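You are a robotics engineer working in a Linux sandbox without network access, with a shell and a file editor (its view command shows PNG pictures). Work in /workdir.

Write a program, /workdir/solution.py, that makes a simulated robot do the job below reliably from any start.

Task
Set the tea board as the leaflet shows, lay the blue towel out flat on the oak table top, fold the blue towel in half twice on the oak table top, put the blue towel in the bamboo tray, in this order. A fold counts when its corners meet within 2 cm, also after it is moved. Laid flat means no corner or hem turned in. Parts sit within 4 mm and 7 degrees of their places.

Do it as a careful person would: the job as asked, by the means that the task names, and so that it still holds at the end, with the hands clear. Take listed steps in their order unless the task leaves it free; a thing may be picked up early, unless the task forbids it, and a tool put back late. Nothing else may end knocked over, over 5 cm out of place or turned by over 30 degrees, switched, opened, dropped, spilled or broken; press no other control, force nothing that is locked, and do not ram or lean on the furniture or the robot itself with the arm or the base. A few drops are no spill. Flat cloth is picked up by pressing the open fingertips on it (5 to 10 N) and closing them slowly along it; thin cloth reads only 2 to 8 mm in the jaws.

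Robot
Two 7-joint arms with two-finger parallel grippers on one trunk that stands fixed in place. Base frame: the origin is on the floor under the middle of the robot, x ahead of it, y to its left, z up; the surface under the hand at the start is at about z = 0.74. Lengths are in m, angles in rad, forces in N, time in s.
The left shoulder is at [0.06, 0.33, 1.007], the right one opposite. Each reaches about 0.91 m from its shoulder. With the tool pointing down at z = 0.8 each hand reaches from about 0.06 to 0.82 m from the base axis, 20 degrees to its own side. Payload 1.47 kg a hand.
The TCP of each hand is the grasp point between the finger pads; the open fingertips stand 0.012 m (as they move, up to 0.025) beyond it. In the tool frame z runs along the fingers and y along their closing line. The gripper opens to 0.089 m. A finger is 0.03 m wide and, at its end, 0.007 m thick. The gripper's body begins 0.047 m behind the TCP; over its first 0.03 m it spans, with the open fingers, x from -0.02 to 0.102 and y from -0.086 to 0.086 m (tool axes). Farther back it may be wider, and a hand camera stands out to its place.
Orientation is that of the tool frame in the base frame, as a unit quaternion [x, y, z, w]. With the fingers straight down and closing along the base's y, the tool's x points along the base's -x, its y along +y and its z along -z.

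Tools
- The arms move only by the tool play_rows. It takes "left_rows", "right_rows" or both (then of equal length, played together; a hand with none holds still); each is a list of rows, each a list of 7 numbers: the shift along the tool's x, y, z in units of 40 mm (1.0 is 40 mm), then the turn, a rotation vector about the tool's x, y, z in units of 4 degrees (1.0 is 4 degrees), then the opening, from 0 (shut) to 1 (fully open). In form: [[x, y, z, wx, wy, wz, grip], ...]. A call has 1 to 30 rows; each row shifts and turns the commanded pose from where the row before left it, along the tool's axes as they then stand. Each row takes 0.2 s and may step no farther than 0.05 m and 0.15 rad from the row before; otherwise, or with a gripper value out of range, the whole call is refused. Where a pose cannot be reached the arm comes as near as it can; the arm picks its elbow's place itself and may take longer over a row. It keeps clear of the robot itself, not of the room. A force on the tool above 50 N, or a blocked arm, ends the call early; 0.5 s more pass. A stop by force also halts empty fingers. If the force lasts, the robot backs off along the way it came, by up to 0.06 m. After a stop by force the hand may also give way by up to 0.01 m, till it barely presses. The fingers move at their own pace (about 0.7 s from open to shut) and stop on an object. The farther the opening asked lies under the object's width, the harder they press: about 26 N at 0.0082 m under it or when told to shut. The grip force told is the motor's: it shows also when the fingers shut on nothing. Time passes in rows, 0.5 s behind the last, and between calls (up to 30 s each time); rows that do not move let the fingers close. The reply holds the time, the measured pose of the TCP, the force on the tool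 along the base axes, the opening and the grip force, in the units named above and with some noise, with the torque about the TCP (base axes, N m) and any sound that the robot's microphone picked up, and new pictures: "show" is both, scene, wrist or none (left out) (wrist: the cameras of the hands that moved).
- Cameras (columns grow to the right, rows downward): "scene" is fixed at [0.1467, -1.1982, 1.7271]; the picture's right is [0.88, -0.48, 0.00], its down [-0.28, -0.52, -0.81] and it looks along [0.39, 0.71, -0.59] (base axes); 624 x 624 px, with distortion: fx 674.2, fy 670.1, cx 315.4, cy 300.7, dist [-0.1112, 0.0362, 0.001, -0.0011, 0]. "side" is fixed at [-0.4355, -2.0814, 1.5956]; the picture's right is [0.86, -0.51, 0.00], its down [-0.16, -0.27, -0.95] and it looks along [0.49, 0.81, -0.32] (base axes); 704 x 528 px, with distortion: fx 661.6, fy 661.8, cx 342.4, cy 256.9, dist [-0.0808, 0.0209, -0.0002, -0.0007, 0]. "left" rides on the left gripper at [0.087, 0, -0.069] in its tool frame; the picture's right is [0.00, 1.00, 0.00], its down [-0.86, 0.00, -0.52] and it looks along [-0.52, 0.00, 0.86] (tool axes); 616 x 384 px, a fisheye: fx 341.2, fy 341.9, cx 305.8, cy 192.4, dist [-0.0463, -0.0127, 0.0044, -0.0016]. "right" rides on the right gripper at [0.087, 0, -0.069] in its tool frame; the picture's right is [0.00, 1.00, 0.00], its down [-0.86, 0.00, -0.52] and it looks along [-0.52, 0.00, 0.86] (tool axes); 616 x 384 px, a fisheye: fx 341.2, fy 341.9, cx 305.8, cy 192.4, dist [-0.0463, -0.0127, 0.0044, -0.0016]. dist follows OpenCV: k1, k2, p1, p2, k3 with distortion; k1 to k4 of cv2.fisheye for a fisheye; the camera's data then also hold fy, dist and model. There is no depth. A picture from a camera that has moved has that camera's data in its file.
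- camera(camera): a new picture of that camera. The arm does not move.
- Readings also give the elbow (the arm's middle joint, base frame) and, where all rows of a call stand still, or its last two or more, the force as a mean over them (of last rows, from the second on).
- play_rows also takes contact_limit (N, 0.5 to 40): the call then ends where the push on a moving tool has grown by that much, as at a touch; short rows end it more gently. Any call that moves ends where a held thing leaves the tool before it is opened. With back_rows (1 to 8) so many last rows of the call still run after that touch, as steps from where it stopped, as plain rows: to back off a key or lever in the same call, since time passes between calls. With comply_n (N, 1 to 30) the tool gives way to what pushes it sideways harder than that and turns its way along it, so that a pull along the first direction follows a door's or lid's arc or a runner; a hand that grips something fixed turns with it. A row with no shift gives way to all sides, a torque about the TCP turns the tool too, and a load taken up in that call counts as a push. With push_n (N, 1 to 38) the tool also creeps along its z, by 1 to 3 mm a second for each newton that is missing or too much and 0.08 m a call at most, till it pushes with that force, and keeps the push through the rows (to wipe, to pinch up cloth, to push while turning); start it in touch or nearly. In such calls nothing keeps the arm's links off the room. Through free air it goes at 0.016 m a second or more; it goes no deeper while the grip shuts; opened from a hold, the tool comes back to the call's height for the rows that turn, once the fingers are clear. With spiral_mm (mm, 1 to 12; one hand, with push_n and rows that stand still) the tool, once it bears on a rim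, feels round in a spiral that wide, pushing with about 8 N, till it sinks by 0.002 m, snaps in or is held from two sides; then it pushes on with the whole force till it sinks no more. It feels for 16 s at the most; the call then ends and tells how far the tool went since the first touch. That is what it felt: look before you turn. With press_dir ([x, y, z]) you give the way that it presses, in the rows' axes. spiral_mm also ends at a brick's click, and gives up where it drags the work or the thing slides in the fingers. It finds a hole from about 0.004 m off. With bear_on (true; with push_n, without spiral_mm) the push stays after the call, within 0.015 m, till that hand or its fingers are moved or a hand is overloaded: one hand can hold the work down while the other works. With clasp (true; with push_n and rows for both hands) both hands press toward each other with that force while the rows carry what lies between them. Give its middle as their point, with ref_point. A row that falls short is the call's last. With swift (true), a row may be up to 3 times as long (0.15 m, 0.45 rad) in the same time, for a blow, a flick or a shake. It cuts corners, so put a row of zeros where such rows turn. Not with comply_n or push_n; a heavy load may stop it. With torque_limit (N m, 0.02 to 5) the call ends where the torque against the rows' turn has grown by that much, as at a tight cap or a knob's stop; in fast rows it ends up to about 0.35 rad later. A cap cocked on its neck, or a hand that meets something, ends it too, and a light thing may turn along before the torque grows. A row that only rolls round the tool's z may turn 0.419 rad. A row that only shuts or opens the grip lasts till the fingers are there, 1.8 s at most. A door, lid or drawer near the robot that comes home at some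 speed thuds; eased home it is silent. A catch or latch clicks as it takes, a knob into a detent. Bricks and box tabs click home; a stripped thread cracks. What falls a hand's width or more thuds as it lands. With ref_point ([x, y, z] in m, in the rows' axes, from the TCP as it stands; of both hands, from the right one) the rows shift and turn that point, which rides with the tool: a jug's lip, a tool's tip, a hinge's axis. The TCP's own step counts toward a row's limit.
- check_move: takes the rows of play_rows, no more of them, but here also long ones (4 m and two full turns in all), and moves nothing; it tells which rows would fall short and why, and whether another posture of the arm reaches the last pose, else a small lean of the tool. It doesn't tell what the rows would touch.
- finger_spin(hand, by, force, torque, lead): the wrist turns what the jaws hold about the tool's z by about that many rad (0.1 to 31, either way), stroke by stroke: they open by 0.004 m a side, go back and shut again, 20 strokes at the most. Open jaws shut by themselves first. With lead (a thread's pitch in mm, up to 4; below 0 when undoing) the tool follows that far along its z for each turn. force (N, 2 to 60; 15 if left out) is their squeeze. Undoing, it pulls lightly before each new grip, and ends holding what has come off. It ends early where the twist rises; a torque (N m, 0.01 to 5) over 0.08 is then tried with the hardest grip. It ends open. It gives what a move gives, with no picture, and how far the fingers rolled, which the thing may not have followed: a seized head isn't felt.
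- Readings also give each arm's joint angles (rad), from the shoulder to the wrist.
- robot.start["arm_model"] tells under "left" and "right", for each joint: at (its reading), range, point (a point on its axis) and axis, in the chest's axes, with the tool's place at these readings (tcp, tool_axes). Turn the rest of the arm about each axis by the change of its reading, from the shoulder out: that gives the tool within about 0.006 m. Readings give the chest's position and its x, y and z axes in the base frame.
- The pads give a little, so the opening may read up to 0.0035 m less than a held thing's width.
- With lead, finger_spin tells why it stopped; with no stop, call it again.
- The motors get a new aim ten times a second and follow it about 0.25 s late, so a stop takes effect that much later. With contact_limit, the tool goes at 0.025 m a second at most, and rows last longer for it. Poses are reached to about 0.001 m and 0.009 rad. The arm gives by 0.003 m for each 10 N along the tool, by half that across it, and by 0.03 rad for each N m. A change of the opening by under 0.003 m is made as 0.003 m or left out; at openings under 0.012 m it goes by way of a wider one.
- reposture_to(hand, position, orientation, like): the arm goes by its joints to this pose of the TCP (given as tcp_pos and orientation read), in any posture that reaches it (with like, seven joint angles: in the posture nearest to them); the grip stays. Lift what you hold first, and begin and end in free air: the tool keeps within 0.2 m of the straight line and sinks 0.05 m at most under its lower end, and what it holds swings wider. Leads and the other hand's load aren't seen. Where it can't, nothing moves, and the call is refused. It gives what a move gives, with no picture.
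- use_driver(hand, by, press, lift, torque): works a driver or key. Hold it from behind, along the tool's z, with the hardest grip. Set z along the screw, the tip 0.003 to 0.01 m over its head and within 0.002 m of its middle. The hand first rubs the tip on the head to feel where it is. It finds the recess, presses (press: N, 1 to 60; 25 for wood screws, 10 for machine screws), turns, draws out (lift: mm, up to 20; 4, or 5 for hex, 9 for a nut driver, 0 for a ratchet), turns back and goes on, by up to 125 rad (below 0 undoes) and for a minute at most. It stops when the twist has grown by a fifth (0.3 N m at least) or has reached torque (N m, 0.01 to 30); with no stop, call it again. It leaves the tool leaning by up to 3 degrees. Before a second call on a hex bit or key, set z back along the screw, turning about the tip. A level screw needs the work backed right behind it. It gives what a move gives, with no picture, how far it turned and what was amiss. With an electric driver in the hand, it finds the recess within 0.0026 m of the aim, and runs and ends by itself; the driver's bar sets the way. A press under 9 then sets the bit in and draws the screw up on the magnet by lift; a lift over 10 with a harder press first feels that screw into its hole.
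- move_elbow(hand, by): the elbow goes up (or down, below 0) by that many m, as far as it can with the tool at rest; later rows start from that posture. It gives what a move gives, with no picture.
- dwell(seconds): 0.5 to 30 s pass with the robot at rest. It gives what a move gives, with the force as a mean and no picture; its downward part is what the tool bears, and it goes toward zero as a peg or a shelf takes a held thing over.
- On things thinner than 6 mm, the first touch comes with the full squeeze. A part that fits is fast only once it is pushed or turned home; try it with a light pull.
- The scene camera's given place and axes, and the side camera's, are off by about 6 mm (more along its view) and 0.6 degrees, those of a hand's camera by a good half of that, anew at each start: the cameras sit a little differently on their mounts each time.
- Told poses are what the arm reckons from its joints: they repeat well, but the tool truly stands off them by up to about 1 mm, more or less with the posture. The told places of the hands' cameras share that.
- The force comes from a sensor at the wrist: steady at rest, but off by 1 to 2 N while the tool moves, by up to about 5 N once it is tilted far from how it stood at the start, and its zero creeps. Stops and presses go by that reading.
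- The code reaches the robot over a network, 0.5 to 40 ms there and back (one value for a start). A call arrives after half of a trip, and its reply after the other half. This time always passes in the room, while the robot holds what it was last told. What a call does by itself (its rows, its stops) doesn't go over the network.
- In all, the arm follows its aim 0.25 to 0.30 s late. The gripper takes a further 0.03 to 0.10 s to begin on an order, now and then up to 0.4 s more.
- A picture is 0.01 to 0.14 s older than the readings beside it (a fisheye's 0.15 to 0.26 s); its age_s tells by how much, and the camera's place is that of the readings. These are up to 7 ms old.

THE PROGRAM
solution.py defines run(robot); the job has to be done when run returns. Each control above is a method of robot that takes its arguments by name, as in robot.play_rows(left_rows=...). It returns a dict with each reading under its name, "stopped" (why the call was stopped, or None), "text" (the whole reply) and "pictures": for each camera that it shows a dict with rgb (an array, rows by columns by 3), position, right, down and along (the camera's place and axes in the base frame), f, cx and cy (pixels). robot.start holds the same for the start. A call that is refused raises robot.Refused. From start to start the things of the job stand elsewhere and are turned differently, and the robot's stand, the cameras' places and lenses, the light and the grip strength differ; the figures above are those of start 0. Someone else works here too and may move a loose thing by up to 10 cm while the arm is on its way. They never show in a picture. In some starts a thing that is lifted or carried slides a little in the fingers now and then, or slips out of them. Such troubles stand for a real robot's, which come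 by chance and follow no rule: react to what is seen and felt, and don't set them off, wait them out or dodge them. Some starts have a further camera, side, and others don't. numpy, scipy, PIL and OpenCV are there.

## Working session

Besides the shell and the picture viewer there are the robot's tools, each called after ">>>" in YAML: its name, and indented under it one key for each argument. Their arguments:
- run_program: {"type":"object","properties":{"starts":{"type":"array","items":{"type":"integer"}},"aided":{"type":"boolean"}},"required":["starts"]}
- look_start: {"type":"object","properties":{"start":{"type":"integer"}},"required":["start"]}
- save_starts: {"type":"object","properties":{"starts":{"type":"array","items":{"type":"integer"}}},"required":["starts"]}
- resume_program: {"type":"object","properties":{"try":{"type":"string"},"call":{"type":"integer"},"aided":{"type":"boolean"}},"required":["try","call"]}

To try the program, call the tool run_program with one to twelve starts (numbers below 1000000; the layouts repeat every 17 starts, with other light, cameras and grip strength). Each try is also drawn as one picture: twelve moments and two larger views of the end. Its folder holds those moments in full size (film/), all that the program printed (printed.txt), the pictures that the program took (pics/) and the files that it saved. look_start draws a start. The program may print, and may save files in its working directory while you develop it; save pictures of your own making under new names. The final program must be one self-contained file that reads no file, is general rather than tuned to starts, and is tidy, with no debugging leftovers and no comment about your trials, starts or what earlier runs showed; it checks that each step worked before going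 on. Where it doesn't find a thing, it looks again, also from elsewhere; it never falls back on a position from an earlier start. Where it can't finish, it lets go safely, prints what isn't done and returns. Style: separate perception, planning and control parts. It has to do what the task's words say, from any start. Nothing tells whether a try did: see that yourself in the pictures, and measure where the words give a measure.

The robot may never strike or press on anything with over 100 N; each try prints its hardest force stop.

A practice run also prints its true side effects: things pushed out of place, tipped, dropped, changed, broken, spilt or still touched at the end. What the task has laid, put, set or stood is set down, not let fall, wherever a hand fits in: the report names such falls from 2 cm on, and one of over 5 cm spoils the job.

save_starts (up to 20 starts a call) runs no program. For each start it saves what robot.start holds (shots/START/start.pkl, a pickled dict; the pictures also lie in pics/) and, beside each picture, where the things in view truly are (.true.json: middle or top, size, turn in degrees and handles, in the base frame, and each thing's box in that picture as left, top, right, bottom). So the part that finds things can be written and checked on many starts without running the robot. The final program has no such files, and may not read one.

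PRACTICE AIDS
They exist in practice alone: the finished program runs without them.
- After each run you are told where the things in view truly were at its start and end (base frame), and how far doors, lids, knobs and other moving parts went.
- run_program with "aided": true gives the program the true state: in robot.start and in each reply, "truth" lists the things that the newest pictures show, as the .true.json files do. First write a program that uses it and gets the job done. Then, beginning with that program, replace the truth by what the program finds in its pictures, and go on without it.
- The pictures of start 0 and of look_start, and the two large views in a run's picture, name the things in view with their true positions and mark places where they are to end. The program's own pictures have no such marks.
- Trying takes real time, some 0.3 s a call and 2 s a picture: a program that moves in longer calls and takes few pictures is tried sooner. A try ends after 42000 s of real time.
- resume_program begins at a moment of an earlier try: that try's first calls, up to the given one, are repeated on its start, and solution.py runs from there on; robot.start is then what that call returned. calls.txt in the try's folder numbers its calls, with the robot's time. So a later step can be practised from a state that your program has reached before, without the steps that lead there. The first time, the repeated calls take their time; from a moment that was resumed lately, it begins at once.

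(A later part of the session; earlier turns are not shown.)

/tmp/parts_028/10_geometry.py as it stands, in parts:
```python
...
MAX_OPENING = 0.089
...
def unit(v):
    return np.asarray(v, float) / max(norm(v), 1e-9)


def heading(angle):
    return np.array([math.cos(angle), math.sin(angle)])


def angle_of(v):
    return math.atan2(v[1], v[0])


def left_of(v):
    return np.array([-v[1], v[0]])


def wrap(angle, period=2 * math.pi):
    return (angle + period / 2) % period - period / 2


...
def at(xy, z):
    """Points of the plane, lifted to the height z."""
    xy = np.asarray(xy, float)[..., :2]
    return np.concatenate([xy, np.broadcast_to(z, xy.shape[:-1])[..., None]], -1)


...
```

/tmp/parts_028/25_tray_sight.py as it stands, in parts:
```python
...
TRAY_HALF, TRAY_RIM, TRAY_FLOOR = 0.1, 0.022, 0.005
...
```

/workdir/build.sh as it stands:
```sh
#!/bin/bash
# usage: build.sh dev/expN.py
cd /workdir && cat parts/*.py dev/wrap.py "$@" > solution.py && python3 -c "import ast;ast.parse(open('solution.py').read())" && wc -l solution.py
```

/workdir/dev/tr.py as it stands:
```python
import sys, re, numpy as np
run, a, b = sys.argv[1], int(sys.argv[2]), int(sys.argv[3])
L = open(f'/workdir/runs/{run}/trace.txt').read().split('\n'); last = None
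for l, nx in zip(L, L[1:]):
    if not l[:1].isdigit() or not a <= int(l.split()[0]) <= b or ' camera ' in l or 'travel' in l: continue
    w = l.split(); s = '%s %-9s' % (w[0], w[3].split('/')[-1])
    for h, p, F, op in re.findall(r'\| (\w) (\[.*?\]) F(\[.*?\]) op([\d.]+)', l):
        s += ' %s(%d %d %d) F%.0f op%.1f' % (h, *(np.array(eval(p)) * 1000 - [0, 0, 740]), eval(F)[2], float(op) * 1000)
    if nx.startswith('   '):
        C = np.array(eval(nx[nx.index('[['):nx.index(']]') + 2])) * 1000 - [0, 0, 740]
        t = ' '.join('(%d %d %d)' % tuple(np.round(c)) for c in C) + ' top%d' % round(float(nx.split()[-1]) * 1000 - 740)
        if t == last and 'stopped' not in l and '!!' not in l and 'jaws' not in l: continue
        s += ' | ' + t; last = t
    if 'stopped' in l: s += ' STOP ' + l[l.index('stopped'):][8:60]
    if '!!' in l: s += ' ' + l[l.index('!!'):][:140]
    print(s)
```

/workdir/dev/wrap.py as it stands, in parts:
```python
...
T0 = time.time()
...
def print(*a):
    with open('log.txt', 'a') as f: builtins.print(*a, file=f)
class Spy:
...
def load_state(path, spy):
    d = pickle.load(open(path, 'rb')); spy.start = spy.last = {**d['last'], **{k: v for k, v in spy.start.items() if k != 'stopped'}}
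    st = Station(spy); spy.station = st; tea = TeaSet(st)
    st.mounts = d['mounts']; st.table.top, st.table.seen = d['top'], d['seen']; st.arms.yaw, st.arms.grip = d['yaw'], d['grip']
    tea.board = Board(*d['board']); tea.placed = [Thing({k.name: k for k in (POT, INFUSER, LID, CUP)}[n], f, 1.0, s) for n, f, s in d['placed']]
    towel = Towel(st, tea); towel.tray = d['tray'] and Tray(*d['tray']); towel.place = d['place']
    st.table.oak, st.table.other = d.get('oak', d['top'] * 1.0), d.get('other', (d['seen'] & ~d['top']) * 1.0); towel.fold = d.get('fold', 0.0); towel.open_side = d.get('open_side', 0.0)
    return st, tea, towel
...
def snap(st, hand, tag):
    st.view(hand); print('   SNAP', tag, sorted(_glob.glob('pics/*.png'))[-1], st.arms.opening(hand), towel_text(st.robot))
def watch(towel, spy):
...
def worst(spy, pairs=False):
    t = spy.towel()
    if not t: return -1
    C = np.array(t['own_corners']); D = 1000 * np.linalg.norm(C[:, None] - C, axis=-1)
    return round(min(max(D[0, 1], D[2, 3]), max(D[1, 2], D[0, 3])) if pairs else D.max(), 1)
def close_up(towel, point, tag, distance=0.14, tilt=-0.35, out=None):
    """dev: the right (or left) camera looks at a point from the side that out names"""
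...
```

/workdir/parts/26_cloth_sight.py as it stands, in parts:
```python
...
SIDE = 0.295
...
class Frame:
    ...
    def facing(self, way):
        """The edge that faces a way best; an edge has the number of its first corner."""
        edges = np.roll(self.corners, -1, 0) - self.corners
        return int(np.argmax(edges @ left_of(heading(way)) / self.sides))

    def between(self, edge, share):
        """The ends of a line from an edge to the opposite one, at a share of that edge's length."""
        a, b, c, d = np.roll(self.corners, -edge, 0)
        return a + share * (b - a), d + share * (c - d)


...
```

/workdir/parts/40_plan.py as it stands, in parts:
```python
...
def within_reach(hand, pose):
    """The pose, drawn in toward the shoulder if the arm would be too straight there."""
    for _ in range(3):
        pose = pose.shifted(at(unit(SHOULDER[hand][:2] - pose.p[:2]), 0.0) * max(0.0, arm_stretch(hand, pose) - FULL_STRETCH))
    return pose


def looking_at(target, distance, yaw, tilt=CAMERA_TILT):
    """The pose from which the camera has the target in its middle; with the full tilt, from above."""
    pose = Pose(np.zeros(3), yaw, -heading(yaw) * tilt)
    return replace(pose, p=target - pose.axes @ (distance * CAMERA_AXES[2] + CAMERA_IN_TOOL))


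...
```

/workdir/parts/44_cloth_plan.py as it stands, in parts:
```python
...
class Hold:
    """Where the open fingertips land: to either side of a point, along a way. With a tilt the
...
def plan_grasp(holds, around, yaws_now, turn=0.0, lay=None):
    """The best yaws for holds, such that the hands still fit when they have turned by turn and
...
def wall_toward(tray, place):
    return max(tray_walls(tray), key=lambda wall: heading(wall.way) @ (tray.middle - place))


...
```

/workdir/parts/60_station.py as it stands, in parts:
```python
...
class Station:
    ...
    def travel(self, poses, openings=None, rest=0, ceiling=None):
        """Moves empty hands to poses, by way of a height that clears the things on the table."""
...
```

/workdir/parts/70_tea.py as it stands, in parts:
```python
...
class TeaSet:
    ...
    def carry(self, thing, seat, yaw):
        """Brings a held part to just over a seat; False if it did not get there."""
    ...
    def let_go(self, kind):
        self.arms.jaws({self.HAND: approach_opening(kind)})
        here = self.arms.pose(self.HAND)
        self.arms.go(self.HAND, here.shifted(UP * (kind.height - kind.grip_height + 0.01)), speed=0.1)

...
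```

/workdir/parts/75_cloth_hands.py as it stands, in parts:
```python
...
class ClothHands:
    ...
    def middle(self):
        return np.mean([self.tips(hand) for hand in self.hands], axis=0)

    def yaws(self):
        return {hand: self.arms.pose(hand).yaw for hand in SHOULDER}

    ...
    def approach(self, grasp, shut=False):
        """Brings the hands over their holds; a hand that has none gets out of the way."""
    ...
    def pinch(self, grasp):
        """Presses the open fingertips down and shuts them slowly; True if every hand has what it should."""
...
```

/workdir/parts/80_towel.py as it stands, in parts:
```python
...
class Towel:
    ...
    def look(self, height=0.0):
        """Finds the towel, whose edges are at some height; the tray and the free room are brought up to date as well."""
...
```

```bash
cd /workdir && sed -n 118,140p runs/039_start1931/log.txt | cut -c1-120; cat dev/mont.py; cat dev/tags.py; ls runs/039_start1931/film | head -20
```

```text
FOLD2 True 14.5 call 273 misfit 3.2 open 0.26 top 0.757  d01 12 d12 4 d23 12 d30 5 d02 10 d13 14 [[0.327, -0.011, 0.752]
   SNAP 2corner pics/316_left.png 0.0886 open 0.26 top 0.757  d01 12 d12 4 d23 12 d30 5 d02 10 d13 14 [[0.327, -0.011, 0
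   SNAP 2cornerA pics/319_left.png 0.0886 open 0.26 top 0.757  d01 12 d12 4 d23 12 d30 5 d02 10 d13 14 [[0.327, -0.011, 
   SNAP 2cornerB pics/321_left.png 0.0886 open 0.26 top 0.757  d01 12 d12 4 d23 12 d30 5 d02 10 d13 14 [[0.327, -0.011, 
   SNAP 2cornertop pics/323_left.png 0.0886 open 0.26 top 0.757  d01 12 d12 4 d23 12 d30 5 d02 10 d13 14 [[0.327, -0.011
   SNAP 2near pics/327_right.png
    moved left 6.0 18
    still_there True 
    pressed {'left': 0.0123} open 0.22 top 0.770  d01 11 d12 4 d23 12 d30 6 d02 9 d13 15 [[0.325, -0.003, 0.751], [0.325
    pinch True {'left': 0.0123} call 291
   SNAP 3pinch pics/335_left.png 0.0123 open 0.21 top 0.770  d01 12 d12 4 d23 12 d30 5 d02 9 d13 14 [[0.323, -0.005, 0.7
  TAKE True turn 0.00 merit 0.029 {'left': ([0.399, 0.118], -90, 3.14)}
    draw True open 0.24 top 0.778  d01 25 d12 2 d23 21 d30 6 d02 25 d13 20 [[0.299, 0.302, 0.758], [0.309, 0.283, 0.746]
   SNAP 3draw pics/337_left.png 0.0119 open 0.24 top 0.778  d01 25 d12 2 d23 21 d30 6 d02 25 d13 20 [[0.299, 0.302, 0.75
LOOK call 298 t 560 real 2846 area 0.25 whole 1 open 0 flat 0 sides [151 147 141 147] gaps [9 4 1 2] rag 8 | open 0.26 t
STOWED True 24.2 call 298 misfit 6.5 open 0.26 top 0.765  d01 23 d12 2 d23 21 d30 5 d02 24 d13 20 [[0.3, 0.301, 0.758], 
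   SNAP 3corner pics/343_right.png 0.0889 open 0.26 top 0.765  d01 23 d12 2 d23 21 d30 5 d02 24 d13 20 [[0.3, 0.301, 0.7
   SNAP 3cornerA pics/345_right.png 0.0889 open 0.26 top 0.765  d01 23 d12 2 d23 21 d30 5 d02 24 d13 20 [[0.3, 0.301, 0.
   SNAP 3cornerB pics/361_right.png 0.0889 open 0.26 top 0.765  d01 23 d12 2 d23 21 d30 5 d02 24 d13 20 [[0.3, 0.301, 0.
   SNAP 3cornertop pics/363_left.png 0.0889 open 0.26 top 0.765  d01 23 d12 2 d23 21 d30 5 d02 24 d13 20 [[0.3, 0.301, 0
   SNAP 3near pics/367_right.png
DONE real 2955.051900625229
LAY 4 v
import cv2,numpy as np,sys
def mont(paths,out,cols=3,w=616,h=384):
    ims=[]
    for p in paths:
        i=cv2.imread(p) if isinstance(p,str) else p
        s=min(w/i.shape[1],h/i.shape[0]); i=cv2.resize(i,None,fx=s,fy=s,interpolation=cv2.INTER_CUBIC if s>1 else cv2.INTER_AREA)
        c=np.zeros((h,w,3),np.uint8); c[:i.shape[0],:i.shape[1]]=i[:h,:w]
        if isinstance(p,str): cv2.putText(c,p.split('/')[-1][:-4],(4,14),0,0.5,(0,255,255),1)
        ims.append(c)
    while len(ims)%cols: ims.append(np.zeros_like(ims[0]))
    cv2.imwrite(out,np.vstack([np.hstack(ims[i:i+cols]) for i in range(0,len(ims),cols)]))
if __name__=='__main__':
    mont(sys.argv[4:],'/tmp/a.png',int(sys.argv[1]),int(sys.argv[2]),int(sys.argv[3]))
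"""tags.py RUN tags starts.. : one row per start"""
import sys, os, cv2, numpy as np
sys.path.insert(0, '/workdir/dev'); from mont import mont
tags = sys.argv[2].split(','); ims = []
for s in sys.argv[3:]:
    r = '/workdir/runs/%s_start%s' % (sys.argv[1], s)
    for l in open(r + '/log.txt'):
        w = l.split()
        if l.startswith('   SNAP') and w[1] in tags:
            im = (255 * (cv2.imread(r + '/' + w[2]) / 255.) ** 0.75).astype(np.uint8); cv2.putText(im, s + ' ' + w[1], (3, 20), 0, .7, (0, 255, 255), 2); ims.append(im)
            if os.environ.get('V') and l.rstrip().endswith(']]'):
                C = np.array(eval(l[l.rindex('[['):])) * 1000 - [0, 0, 740]; print(s, '%-10s %5s top %s' % (w[1], w[3], w[7]), ' '.join('(%d %d %d)' % tuple(np.round(c)) for c in C))
mont(ims, '/tmp/a.png', int(os.environ.get('COLS', 4)), int(os.environ.get('W', 462)), int(os.environ.get('H', 288)))
00_0s.png
01_47s.png
02_86s.png
03_109s.png
04_158s.png
05_232s.png
06_331s.png
07_462s.png
08_638s.png
09_745s.png
10_875s.png
11_1003s.png
```

```bash
cd /workdir && R=runs/039_start1931/pics; Q=runs/041_start1931/pics; python3 dev/mont.py 3 616 384 $R/337_left.png $R/343_right.png $R/363_left.png $R/367_right.png $R/345_right.png $Q/344_right.png
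```

```text
(no output)
```

View /tmp/a.png

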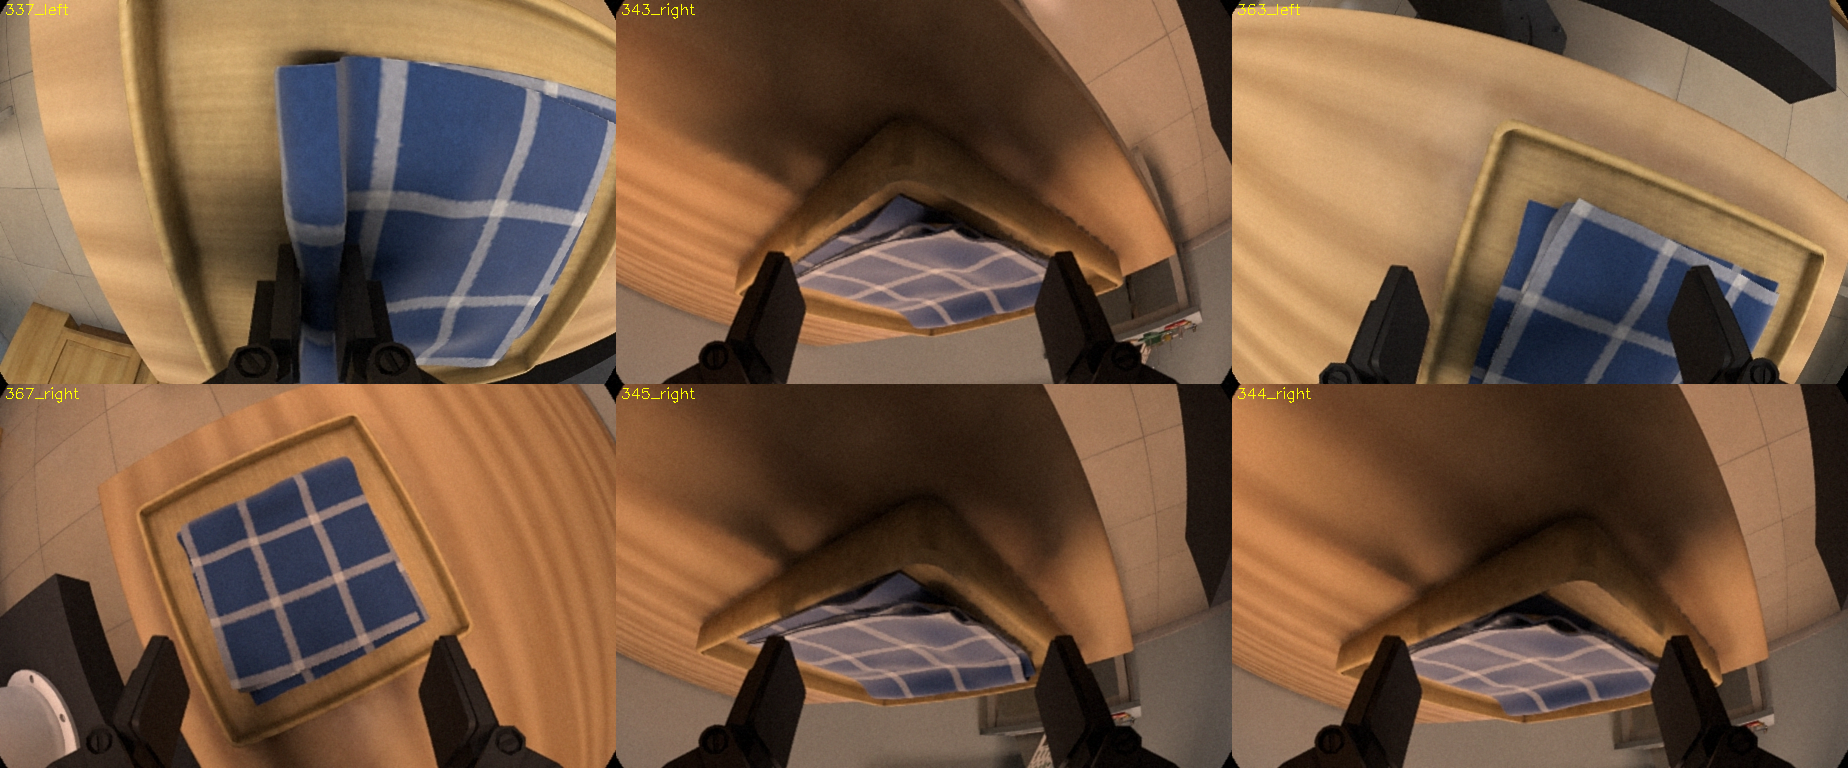

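```bash
cd /workdir && grep -c "SNAP 2near" runs/039_start*/log.txt; grep -h "VARIANT\|FOLD2" runs/039_start{1836,1855,1893,1931,1950,1969,1988,2009,2028}/log.txt | cut -c1-50 | tr '\n' ';'; COLS=4 W=462 H=288 python3 dev/tags.py 039 2turn_over,2near 1836 1855 1893 1931 1950 1969 1988 2009 2028
```

```text
runs/039_start1836/log.txt:2
runs/039_start1855/log.txt:1
runs/039_start1874/log.txt:0
runs/039_start1893/log.txt:1
runs/039_start1912/log.txt:0
runs/039_start1931/log.txt:1
runs/039_start1950/log.txt:2
runs/039_start1969/log.txt:1
runs/039_start1988/log.txt:1
runs/039_start1990/log.txt:0
runs/039_start2009/log.txt:1
runs/039_start2028/log.txt:1
VARIANT 1;FOLD2 False 33.1 call 198 misfit 13.2 open 0.27 to;VARIANT 2;FOLD2 True 22.7 call 379 misfit 3.2 open 0.27 top ;VARIANT 2;FOLD2 True 10.2 call 323 misfit 4.5 open 0.27 top ;VARIANT 1;FOLD2 False 260.8 call 244 misfit 130.7 open 0.45 ;VARIANT 2;FOLD2 True 33.6 call 388 misfit 5.5 open 0.26 top ;VARIANT 0;FOLD2 True 14.5 call 273 misfit 3.2 open 0.26 top ;VARIANT 1;VARIANT 2;VARIANT 1;FOLD2 True 14.4 call 225 misfit 9.6 open 0.25 top ;VARIANT 2;FOLD2 True 21.3 call 410 misfit 2.4 open 0.26 top ;VARIANT 2;FOLD2 False 279.2 call 213 misfit 135.3 open 0.46 ;VARIANT 0;FOLD2 True 13.6 call 412 misfit 4.7 open 0.26 top ;VARIANT 0;FOLD2 False 32.4 call 229 misfit 17.4 open 0.26 to;VARIANT 1;VARIANT 0;FOLD2 True 35.0 call 329 misfit 6.5 open 0.26 top ;VARIANT 1;FOLD2 False 31.1 call 240 misfit 19.2 open 0.27 to;
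```

View /tmp/a.png

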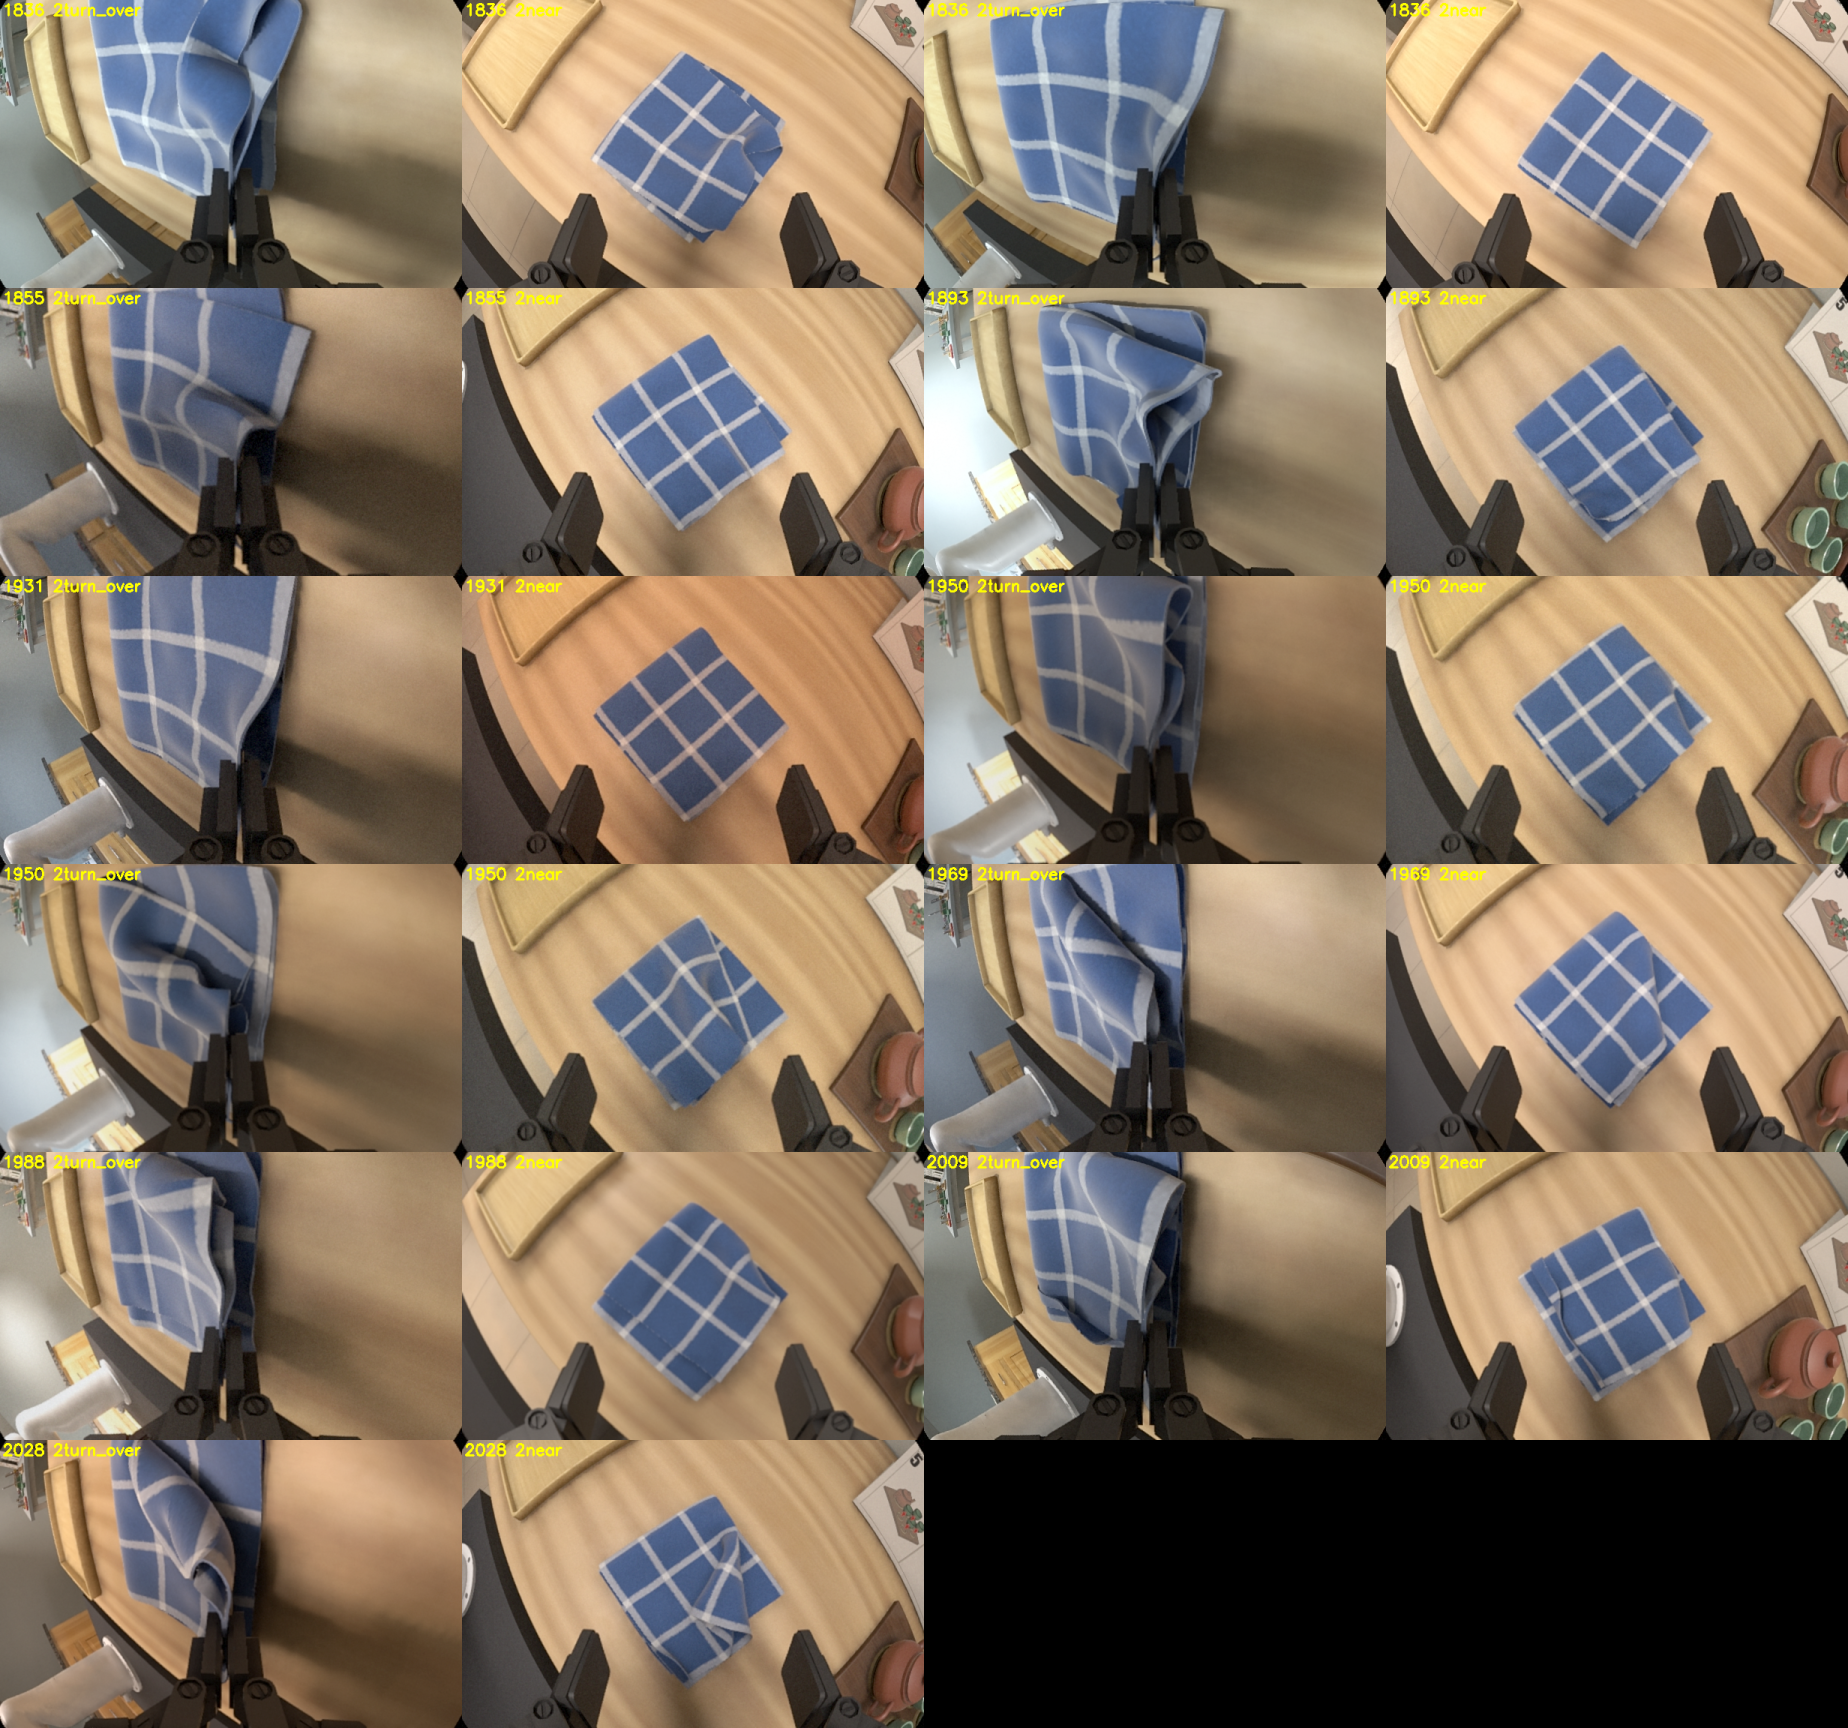

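```bash
cd /workdir && grep "FOLD1\|FOLD2\|STOWED" runs/038_start*/log.txt | sed 's/runs.038_start//; s/log.txt://' | cut -c1-50,60-120 | head -60; COLS=4 W=462 H=288 python3 dev/tags.py 038 2turn_over,2near $(ls -d runs/038_start* | sed 's/.*start//')
```

```text
1615/FOLD1 True 5.5 call 249 misfit 10.5 open 0.517  d01 287 d12 5 d23 288 d30 5 d02 292 d13 283 [[0.405, 0.187
1615/FOLD2 True 14.5 call 262 misfit 7.6 open 0.260  d01 12 d12 6 d23 14 d30 3 d02 12 d13 13 [[0.41, -0.104, 0.
1615/STOWED True 18.1 call 282 misfit 6.4 open 0.273  d01 6 d12 8 d23 18 d30 7 d02 12 d13 12 [[0.4, 0.208, 0.75
1633/FOLD1 True 12.3 call 203 misfit 4.6 open 0.495  d01 279 d12 8 d23 287 d30 12 d02 284 d13 282 [[0.379, 0.23
1633/FOLD2 True 22.3 call 217 misfit 4.9 open 0.261  d01 18 d12 7 d23 22 d30 13 d02 19 d13 20 [[0.383, -0.059, 
1633/STOWED False 20.0 call 237 misfit 12.1 open 0.768  d01 20 d12 6 d23 11 d30 12 d02 18 d13 11 [[0.355, 0.253
1651/FOLD1 True 33.6 call 212 misfit 11.7 open 0.574  d01 280 d12 34 d23 286 d30 14 d02 299 d13 267 [[0.281, 0.
1651/FOLD2 False 138.3 call 226 misfit 17.9 open 0.771  d01 10 d12 37 d23 138 d30 127 d02 28 d13 121 [[0.29, -0
1669/FOLD1 True 14.5 call 190 misfit 8.3 open 0.519  d01 277 d12 2 d23 282 d30 14 d02 276 d13 283 [[0.297, 0.37
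1669/FOLD2 True 29.1 call 203 misfit 4.7 open 0.273  d01 25 d12 2 d23 21 d30 29 d02 24 d13 20 [[0.3, 0.11, 0.76
1669/STOWED True 32.6 call 224 misfit 3.6 open 0.266  d01 33 d12 2 d23 16 d30 22 d02 31 d13 17 [[0.254, 0.407, 
1688/FOLD1 True 14.0 call 237 misfit 10.5 open 0.468  d01 287 d12 14 d23 284 d30 2 d02 285 d13 286 [[0.295, 0.3
1688/FOLD2 True 9.5 call 250 misfit 2.0 open 0.25   d01 7 d12 8 d23 9 d30 2 d02 9 d13 5 [[0.302, 0.042, 0.749],
1688/STOWED True 8.6 call 272 misfit 7.1 open 0.259  d01 9 d12 7 d23 5 d30 2 d02 6 d13 6 [[0.258, 0.352, 0.756]
1707/FOLD1 False 24.8 call 229 misfit 12.1 open 0.779  d01 286 d12 7 d23 273 d30 25 d02 289 d13 269 [[0.323, -0
1725/FOLD1 False 31.6 call 228 misfit 14.8 open 0.779  d01 17 d12 277 d23 32 d30 278 d02 291 d13 264 [[0.316, 0
1744/FOLD1 True 4.7 call 201 misfit 10.3 open 0.487  d01 280 d12 2 d23 278 d30 5 d02 280 d13 278 [[0.329, 0.284
1744/FOLD2 False 279.1 call 234 misfit 144.7 open 0.767  d01 279 d12 2 d23 278 d30 4 d02 279 d13 278 [[0.329, 0
1762/FOLD1 False 24.1 call 188 misfit 13.6 open 0.779  d01 17 d12 280 d23 24 d30 281 d02 297 d13 264 [[0.28, -0
1781/FOLD1 True 12.3 call 199 misfit 3.7 open 0.497  d01 281 d12 8 d23 288 d30 12 d02 285 d13 284 [[0.429, 0.23
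1781/FOLD2 False 152.4 call 213 misfit inf open 0.772  d01 146 d12 9 d23 18 d30 152 d02 148 d13 14 [[0.385, 0.0
1781/FOLD1 True 36.0 call 308 misfit 6.8 open 0.491  d01 36 d12 277 d23 8 d30 287 d02 282 d13 283 [[0.424, 0.23
1781/FOLD2 True 34.3 call 321 misfit 5.1 open 0.276  d01 34 d12 23 d23 9 d30 9 d02 14 d13 31 [[0.419, -0.051, 0
1781/STOWED True 33.2 call 342 misfit 3.6 open 0.279  d01 33 d12 25 d23 8 d30 11 d02 14 d13 32 [[0.406, 0.238, 
1799/FOLD1 True 21.2 call 194 misfit 3.2 open 0.509  d01 21 d12 275 d23 6 d30 290 d02 294 d13 271 [[0.335, -0.0
1799/FOLD2 True 19.1 call 209 misfit 5.9 open 0.268  d01 15 d12 15 d23 9 d30 19 d02 18 d13 9 [[0.335, -0.013, 0
1799/STOWED True 29.3 call 236 misfit 8.3 open 0.273  d01 28 d12 8 d23 6 d30 29 d02 24 d13 5 [[0.305, 0.283, 0.
```

View /tmp/a.png

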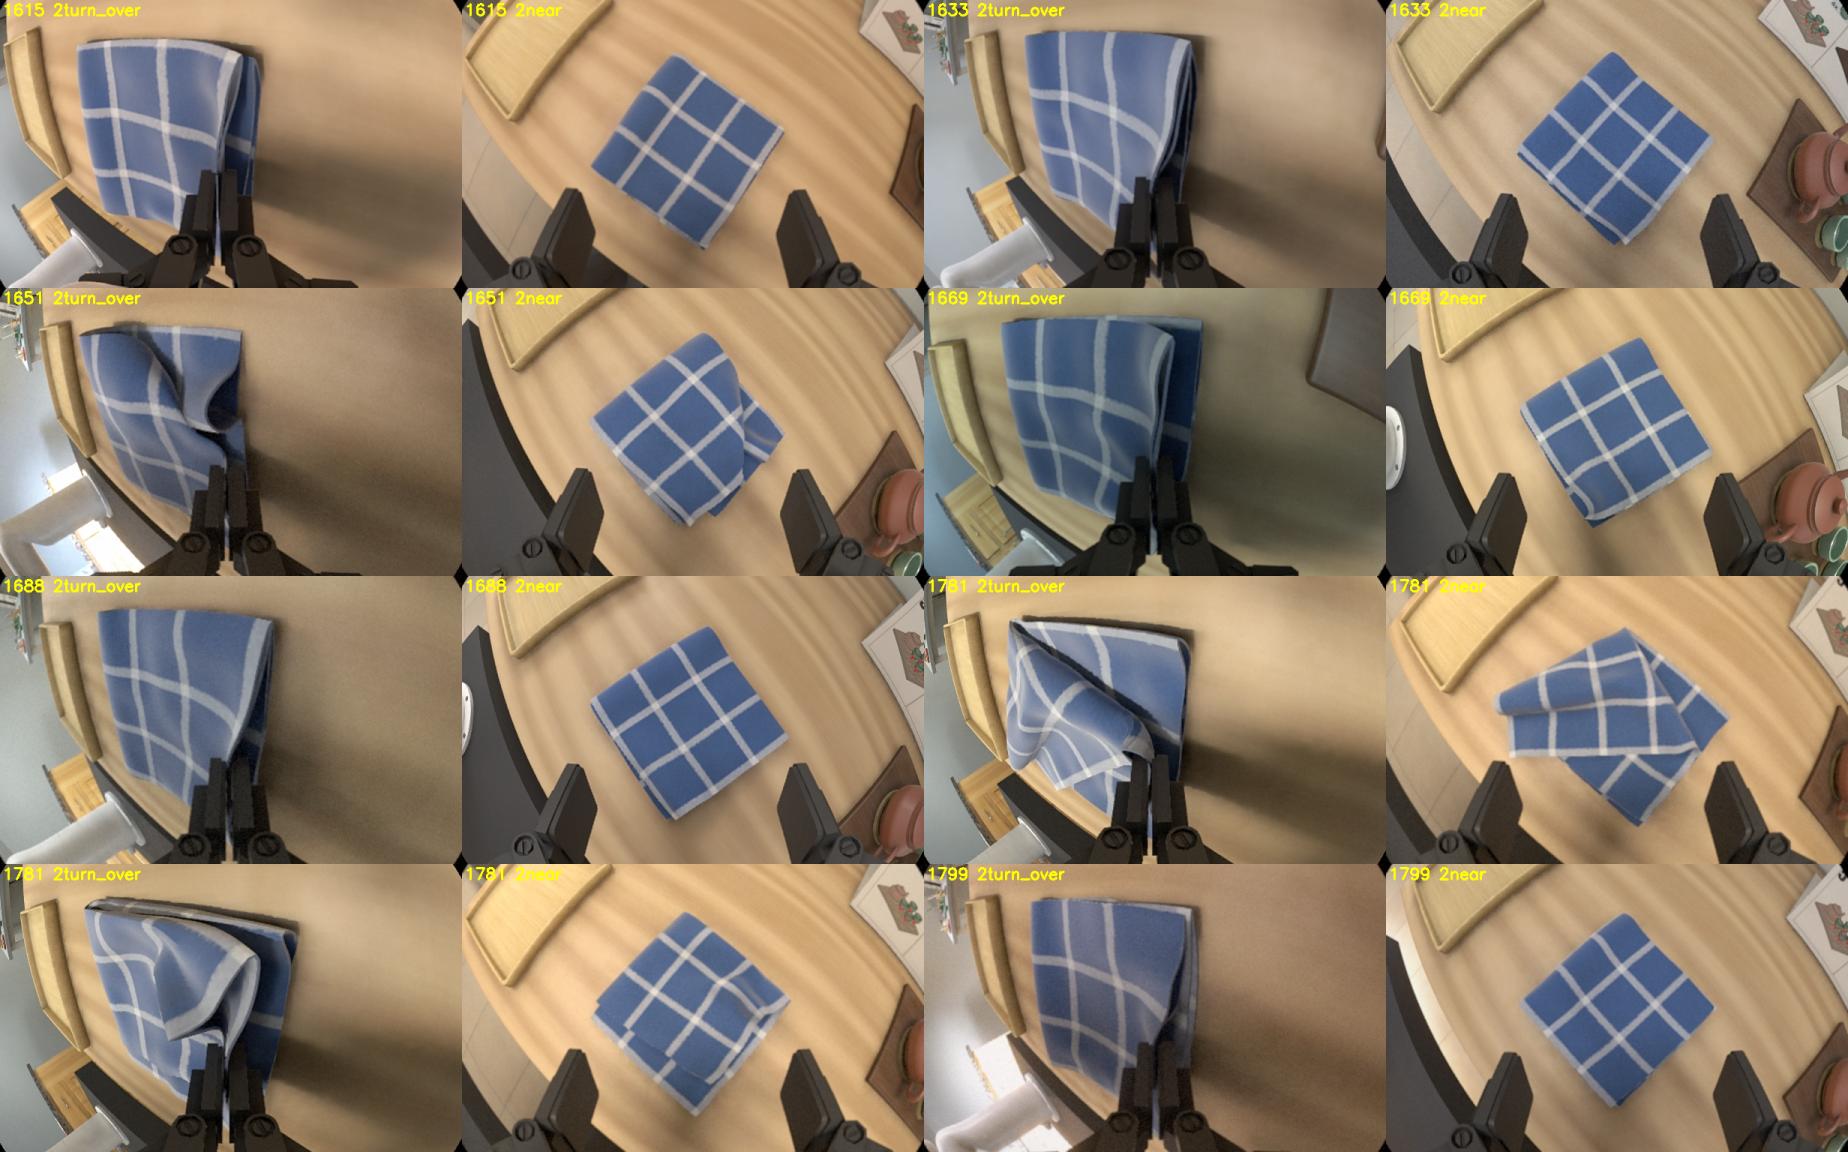

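```bash
cd /workdir && cat > dev/exp31.py <<'E'
RUN = int(os.getcwd().split('/')[-1].split('_')[0]) if os.getcwd().split('/')[-1][:3].isdigit() else 0
def corners(spy): return np.array(spy.towel()['own_corners'])
def side_look(towel, point, tag, way):
    st = towel.station
    pose = looking_at(point, 0.3, way - math.pi, -0.25)
    st.travel({'right': within_reach('right', pose)}, {'right': MAX_OPENING}, rest=2, ceiling=0.15); snap(st, 'right', tag)
def trial(towel, spy, v):
    st, H, A, z = towel.station, towel.hands, towel.arms, towel.z
    towel.look(0.006); cloth = towel.cloth; hand = 'left'; fold = math.pi / 2
    tail, nose = cloth.frame.between(cloth.frame.facing(fold + math.pi), v['share'])
    inward = unit(nose - tail); d = v['depth']
    hold = Hold(tail + (d - 0.008) / 2 * inward, angle_of(inward), d + 0.008, tilt=v['tilt'], push=v['push'], creep=(d + 0.008 - 0.01) / 2 * v['creep'])
    way = wall_toward(towel.tray, cloth.middle).way + math.pi
    turn = wrap(way - angle_of(-inward))
    g = plan_grasp({hand: hold}, towel.around, H.yaws(), turn)
    H.approach(g); H.pinch(g); snap(st, hand, 'pinched'); print('PINCHED', worst(spy))
    free = SIDE / 2 - 0.02
    here = H.middle()
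    rise = [here + at(free * (1 - math.cos(a)) * inward * 0.8, free * math.sin(a)) for a in (0.3, 0.7, 1.1, 1.5)]
    aside = left_of(heading(way)) * ((tail - cloth.middle) @ left_of(-inward))
    foot = towel.tray.middle + aside - (SIDE / 4 + 0.012) * heading(way)
    top = at(foot + 0.006 * heading(way), z + free + 0.05)
    H.carry(rise + [at(rise[-1], top[2])], speed=0.1, rest=1); snap(st, hand, 'hung'); print('HUNG', worst(spy))
    H.carry([top], [turn], speed=0.12, rest=3)
    arc = [at(foot + (free * math.sin(a) + s) * heading(way), z + TRAY_FLOOR + max(0.008, free * math.cos(a) + h)) for a, s, h in ((0.0, 0.008, 0.012), (0.25, 0.008, 0.0), (0.6, 0.008, 0.0), (0.95, 0.008, 0.0), (1.3, 0.008, 0.0), (1.57, 0.008, 0.0))]
    H.carry(arc, leans=[heading(way) * v['lean'] * s for s in (0, 0, 0.3, 0.7, 1, 1)], speed=0.08, rest=1); snap(st, hand, 'laid'); print('LAID', worst(spy))
    H.let_go(); snap(st, hand, 'released'); print('STOWED', worst(spy))
    C = np.median(corners(spy)[:, :2], 0)
    close_up(towel, C, 'corner', 0.13, -0.45, angle_of(C - towel.tray.middle))
    close_up(towel, towel.tray.middle + 0.06 * heading(way), 'tail', 0.16, -0.3, way)
    towel.place = towel.tray.middle; towel.look(0.011)
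BASE = dict(share=0.5, depth=0.036, tilt=0.086, push=14.0, creep=1.0, lean=0.0)
VARIANTS = {42: dict()}
SOURCE = '/workdir/runs/039_start1931/state/273.pkl'
def run(robot):
    spy = Spy(robot)
    st, tea, towel = load_state(SOURCE, spy)
    spy.cloth = True; watch(towel, spy)
    try:
        v = {**BASE, **VARIANTS.get(RUN, {})}; print('VARIANT', v)
        trial(towel, spy, v)
    except Exception as e:
        print(traceback.format_exc()); builtins.print('FAILED', repr(e))
    print('real', time.time() - T0)
E
./build.sh dev/exp31.py; grep -n "def looking_at" -A14 parts/*.py | cut -c1-170; grep -n "class Pose" -A45 parts/10_geometry.py | cut -c1-170
```

```text
2555 solution.py
parts/40_plan.py:87:def looking_at(target, distance, yaw, tilt=CAMERA_TILT):
parts/40_plan.py-88-    """The pose from which the camera has the target in its middle; with the full tilt, from above."""
parts/40_plan.py-89-    pose = Pose(np.zeros(3), yaw, -heading(yaw) * tilt)
parts/40_plan.py-90-    return replace(pose, p=target - pose.axes @ (distance * CAMERA_AXES[2] + CAMERA_IN_TOOL))
parts/40_plan.py-91-
parts/40_plan.py-92-
parts/40_plan.py-93-# ---------------------------------------------------------------- planning: moving a part
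parts/40_plan.py-94-
parts/40_plan.py-95-def approach_opening(kind):
parts/40_plan.py-96-    return min(MAX_OPENING, kind.grip_width + (0.02 if kind is LID else 0.012))
parts/40_plan.py-97-
parts/40_plan.py-98-
parts/40_plan.py-99-def holding(kind, foot, yaw):
parts/40_plan.py-100-    return Pose(foot + UP * (kind.grip_height + finger_reach(kind.grip_width)), yaw)
parts/40_plan.py-101-
51:class Pose:
52-    """A tool pose. With no lean the fingers point down; yaw is not wrapped.
53-
54-    At yaw 0 the jaws close along y and the camera is on the robot's side.
55-    lean is the way that the fingers swing out, its length the angle.
56-    """
57-    p: np.ndarray
58-    yaw: float
59-    lean: np.ndarray = field(default_factory=lambda: np.zeros(2))
60-
61-    @property
62-    def axes(self):
63-        swing = Rotation.from_rotvec([self.lean[1], -self.lean[0], 0.0])
64-        return (swing * Rotation.from_euler("z", self.yaw)).as_matrix() @ TOOL_DOWN
65-
66-    @staticmethod
67-    def from_axes(p, axes, yaw_near):
68-        lean = unit(axes[:2, 2]) * math.acos(np.clip(-axes[2, 2], -1, 1))
69-        twist = Pose(p, 0.0, lean).axes.T @ axes
70-        yaw = -math.atan2(twist[1, 0], twist[0, 0])
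71-        return Pose(np.array(p, float), yaw_near + wrap(yaw - yaw_near), lean)
72-
73-    def toward(self, other, t):
74-        return Pose(self.p + t * (other.p - self.p), self.yaw + t * (other.yaw - self.yaw),
75-                    self.lean + t * (other.lean - self.lean))
76-
77-    def at_height(self, z):
78-        return replace(self, p=at(self.p, z))
79-
80-    def shifted(self, by):
81-        return replace(self, p=self.p + by)
82-
83-
84-def finger_reach(opening):
85-    """How far the fingertips stand beyond the TCP; they swing out as they close."""
86-    return float(np.interp(opening, [0.0, 0.03, 0.05, 0.07, MAX_OPENING], [0.025, 0.0248, 0.0228, 0.0185, 0.012]))
87-
```

>>> resume_program:
  try: "039_start1931"
  call: 273
  aided: true

```text
start 1931: the program ran to its end; ended at 556 s after 23 calls; force stops 0; side effects: none; picture: runs/042_start1931/film.png
truly, at the start (base frame, m): tea board middle [0.555, -0.304, 0.748], turned -86.0 degrees; clay teapot middle [0.37, -0.434, 0.772], turned 88.0 degrees; tea infuser middle [0.328, -0.306, 0.759], turned -113.0 degrees; teapot lid middle [0.319, 0.04, 0.756], turned 77.0 degrees; tea cup middle [0.302, -0.123, 0.76], turned -64.0 degrees; tea cup middle [0.528, -0.071, 0.76], turned 135.0 degrees; tea cup middle [0.282, -0.202, 0.76], turned -83.0 degrees; tea cup middle [0.388, -0.216, 0.76], turned -105.0 degrees; blue towel middle [0.456, 0.087, 0.758], its own corners [[0.495, 0.136, 0.748], [0.493, 0.02, 0.741], [0.335, 0.015, 0.751], [0.443, 0.21, 0.741]], 34% lying open; oak table top top [0.565, 0.01, 0.74], turned -90.0 degrees; cloth tray top [0.38, 0.36, 0.745], turned -90.0 degrees; bamboo tray middle [0.38, 0.36, 0.751], turned -90.0 degrees; tea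 set leaflet middle [0.765, -0.234, 0.873], turned -92.0 degrees
truly, at the end (base frame, m): tea board middle [0.555, -0.304, 0.748], turned -86.0 degrees; clay teapot middle [0.551, -0.236, 0.784], turned -86.0 degrees; tea infuser middle [0.551, -0.236, 0.799], turned -114.0 degrees; teapot lid middle [0.551, -0.237, 0.827], turned 76.0 degrees; tea cup middle [0.52, -0.329, 0.772], turned -63.0 degrees; tea cup middle [0.593, -0.325, 0.772], turned 135.0 degrees; tea cup middle [0.524, -0.394, 0.772], turned -84.0 degrees; tea cup middle [0.596, -0.389, 0.772], turned -102.0 degrees; blue towel middle [0.379, 0.374, 0.749], its own corners [[0.317, 0.276, 0.753], [0.307, 0.342, 0.747], [0.312, 0.336, 0.747], [0.321, 0.275, 0.753]], 30% lying open; oak table top top [0.565, 0.01, 0.74], turned -90.0 degrees; cloth tray top [0.38, 0.36, 0.745], turned -90.0 degrees; bamboo tray middle [0.38, 0.36, 0.751], turned -90.0 degrees
```

```bash
cd /workdir && cut -c1-230 runs/042_start1931/log.txt; V=1 COLS=3 W=616 H=384 python3 dev/tags.py 042 pinched,hung,laid,released,corner,tail 1931; python3 dev/tr.py 042_start1931 1 14 | cut -c1-200
```

```text
VARIANT {'share': 0.5, 'depth': 0.036, 'tilt': 0.086, 'push': 14.0, 'creep': 1.0, 'lean': 0.0}
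LOOK call 2 t 506 real 5 area 0.25 whole 1 open 0 flat 0 sides [151 143 146 147] gaps [3 5 1 1] rag 3 | open 0.26 top 0.757  d01 12 d12 4 d23 12 d30 5 d02 10 d13 14 [[0.327, -0.011, 0.752], [0.326, -0.006, 0.741], [0.326, -0.01, 0
    pinch True {'left': 0.0112} call 7
   SNAP pinched pics/324_left.png 0.0112 open 0.23 top 0.780  d01 41 d12 5 d23 27 d30 13 d02 39 d13 29 [[0.348, -0.004, 0.78], [0.359, -0.008, 0.741], [0.361, -0.012, 0.744], [0.355, -0.008, 0.77]]
PINCHED 40.7
   SNAP hung pics/326_left.png 0.0112 open 0.22 top 0.944  d01 231 d12 8 d23 212 d30 23 d02 232 d13 212 [[0.34, 0.104, 0.943], [0.34, -0.009, 0.741], [0.347, -0.012, 0.742], [0.349, 0.088, 0.929]]
HUNG 232.2
   SNAP laid pics/329_left.png 0.0112 open 0.28 top 0.785  d01 58 d12 8 d23 58 d30 24 d02 52 d13 65 [[0.32, 0.299, 0.784], [0.307, 0.342, 0.748], [0.312, 0.336, 0.748], [0.332, 0.285, 0.768]]
LAID 65.4
   SNAP released pics/333_left.png 0.0504 open 0.30 top 0.763  d01 67 d12 8 d23 62 d30 4 d02 61 d13 69 [[0.317, 0.276, 0.753], [0.307, 0.342, 0.747], [0.312, 0.336, 0.747], [0.321, 0.275, 0.753]]
STOWED 68.7
   SNAP corner pics/335_right.png 0.0889 open 0.30 top 0.763  d01 67 d12 8 d23 62 d30 4 d02 61 d13 69 [[0.317, 0.276, 0.753], [0.307, 0.342, 0.747], [0.312, 0.336, 0.747], [0.321, 0.275, 0.753]]
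   SNAP tail pics/338_right.png 0.0889 open 0.30 top 0.763  d01 67 d12 8 d23 62 d30 4 d02 61 d13 69 [[0.317, 0.276, 0.753], [0.307, 0.342, 0.747], [0.312, 0.336, 0.747], [0.321, 0.275, 0.753]]
LOOK call 23 t 556 real 340 area 0.30 whole 1 open 0 flat 0 sides [176 140 177 152] gaps [6 2 3 3] rag 4 | open 0.30 top 0.763  d01 67 d12 8 d23 62 d30 4 d02 61 d13 69 [[0.317, 0.276, 0.753], [0.307, 0.342, 0.747], [0.312, 0.336, 
real 339.5727994441986
1931 pinched    0.0112 top 0.780 (348 -4 40) (359 -8 1) (361 -12 4) (355 -8 30)
1931 hung       0.0112 top 0.944 (340 104 203) (340 -9 1) (347 -12 2) (349 88 189)
1931 laid       0.0112 top 0.785 (320 299 44) (307 342 8) (312 336 8) (332 285 28)
1931 released   0.0504 top 0.763 (317 276 13) (307 342 7) (312 336 7) (321 275 13)
1931 corner     0.0889 top 0.763 (317 276 13) (307 342 7) (312 336 7) (321 275 13)
1931 tail       0.0889 top 0.763 (317 276 13) (307 342 7) (312 336 7) (321 275 13)
4 _call     l(399 0 51) F-0 op43.7 | (327 -11 12) (326 -6 1) (326 -10 2) (331 -14 12) top17
5 _call     l(398 -1 26) F-1 op43.7 | (328 -10 12) (326 -6 1) (326 -10 2) (331 -14 12) top17
6 _call     l(402 10 27) F13 op11.2 | (350 -8 40) (357 -11 1) (360 -14 4) (355 -11 30) top40
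7 _call     l(401 13 27) F6 op11.2 | (348 -4 40) (359 -8 1) (361 -12 4) (355 -8 30) top40
9 _call     l(402 112 199) F-1 op11.2 | (340 104 203) (340 -9 1) (347 -12 2) (349 88 189) top204
11 _call     l(379 442 202) F-0 op11.2 | (315 436 202) (309 341 7) (317 335 7) (327 416 188) top204
12 _call     l(380 312 38) F0 op11.2 | (320 299 44) (307 342 8) (312 336 8) (332 285 28) top45
14 _call     l(380 312 38) F0 op50.4 | (318 277 23) (307 342 8) (312 336 8) (325 276 15) top33
```

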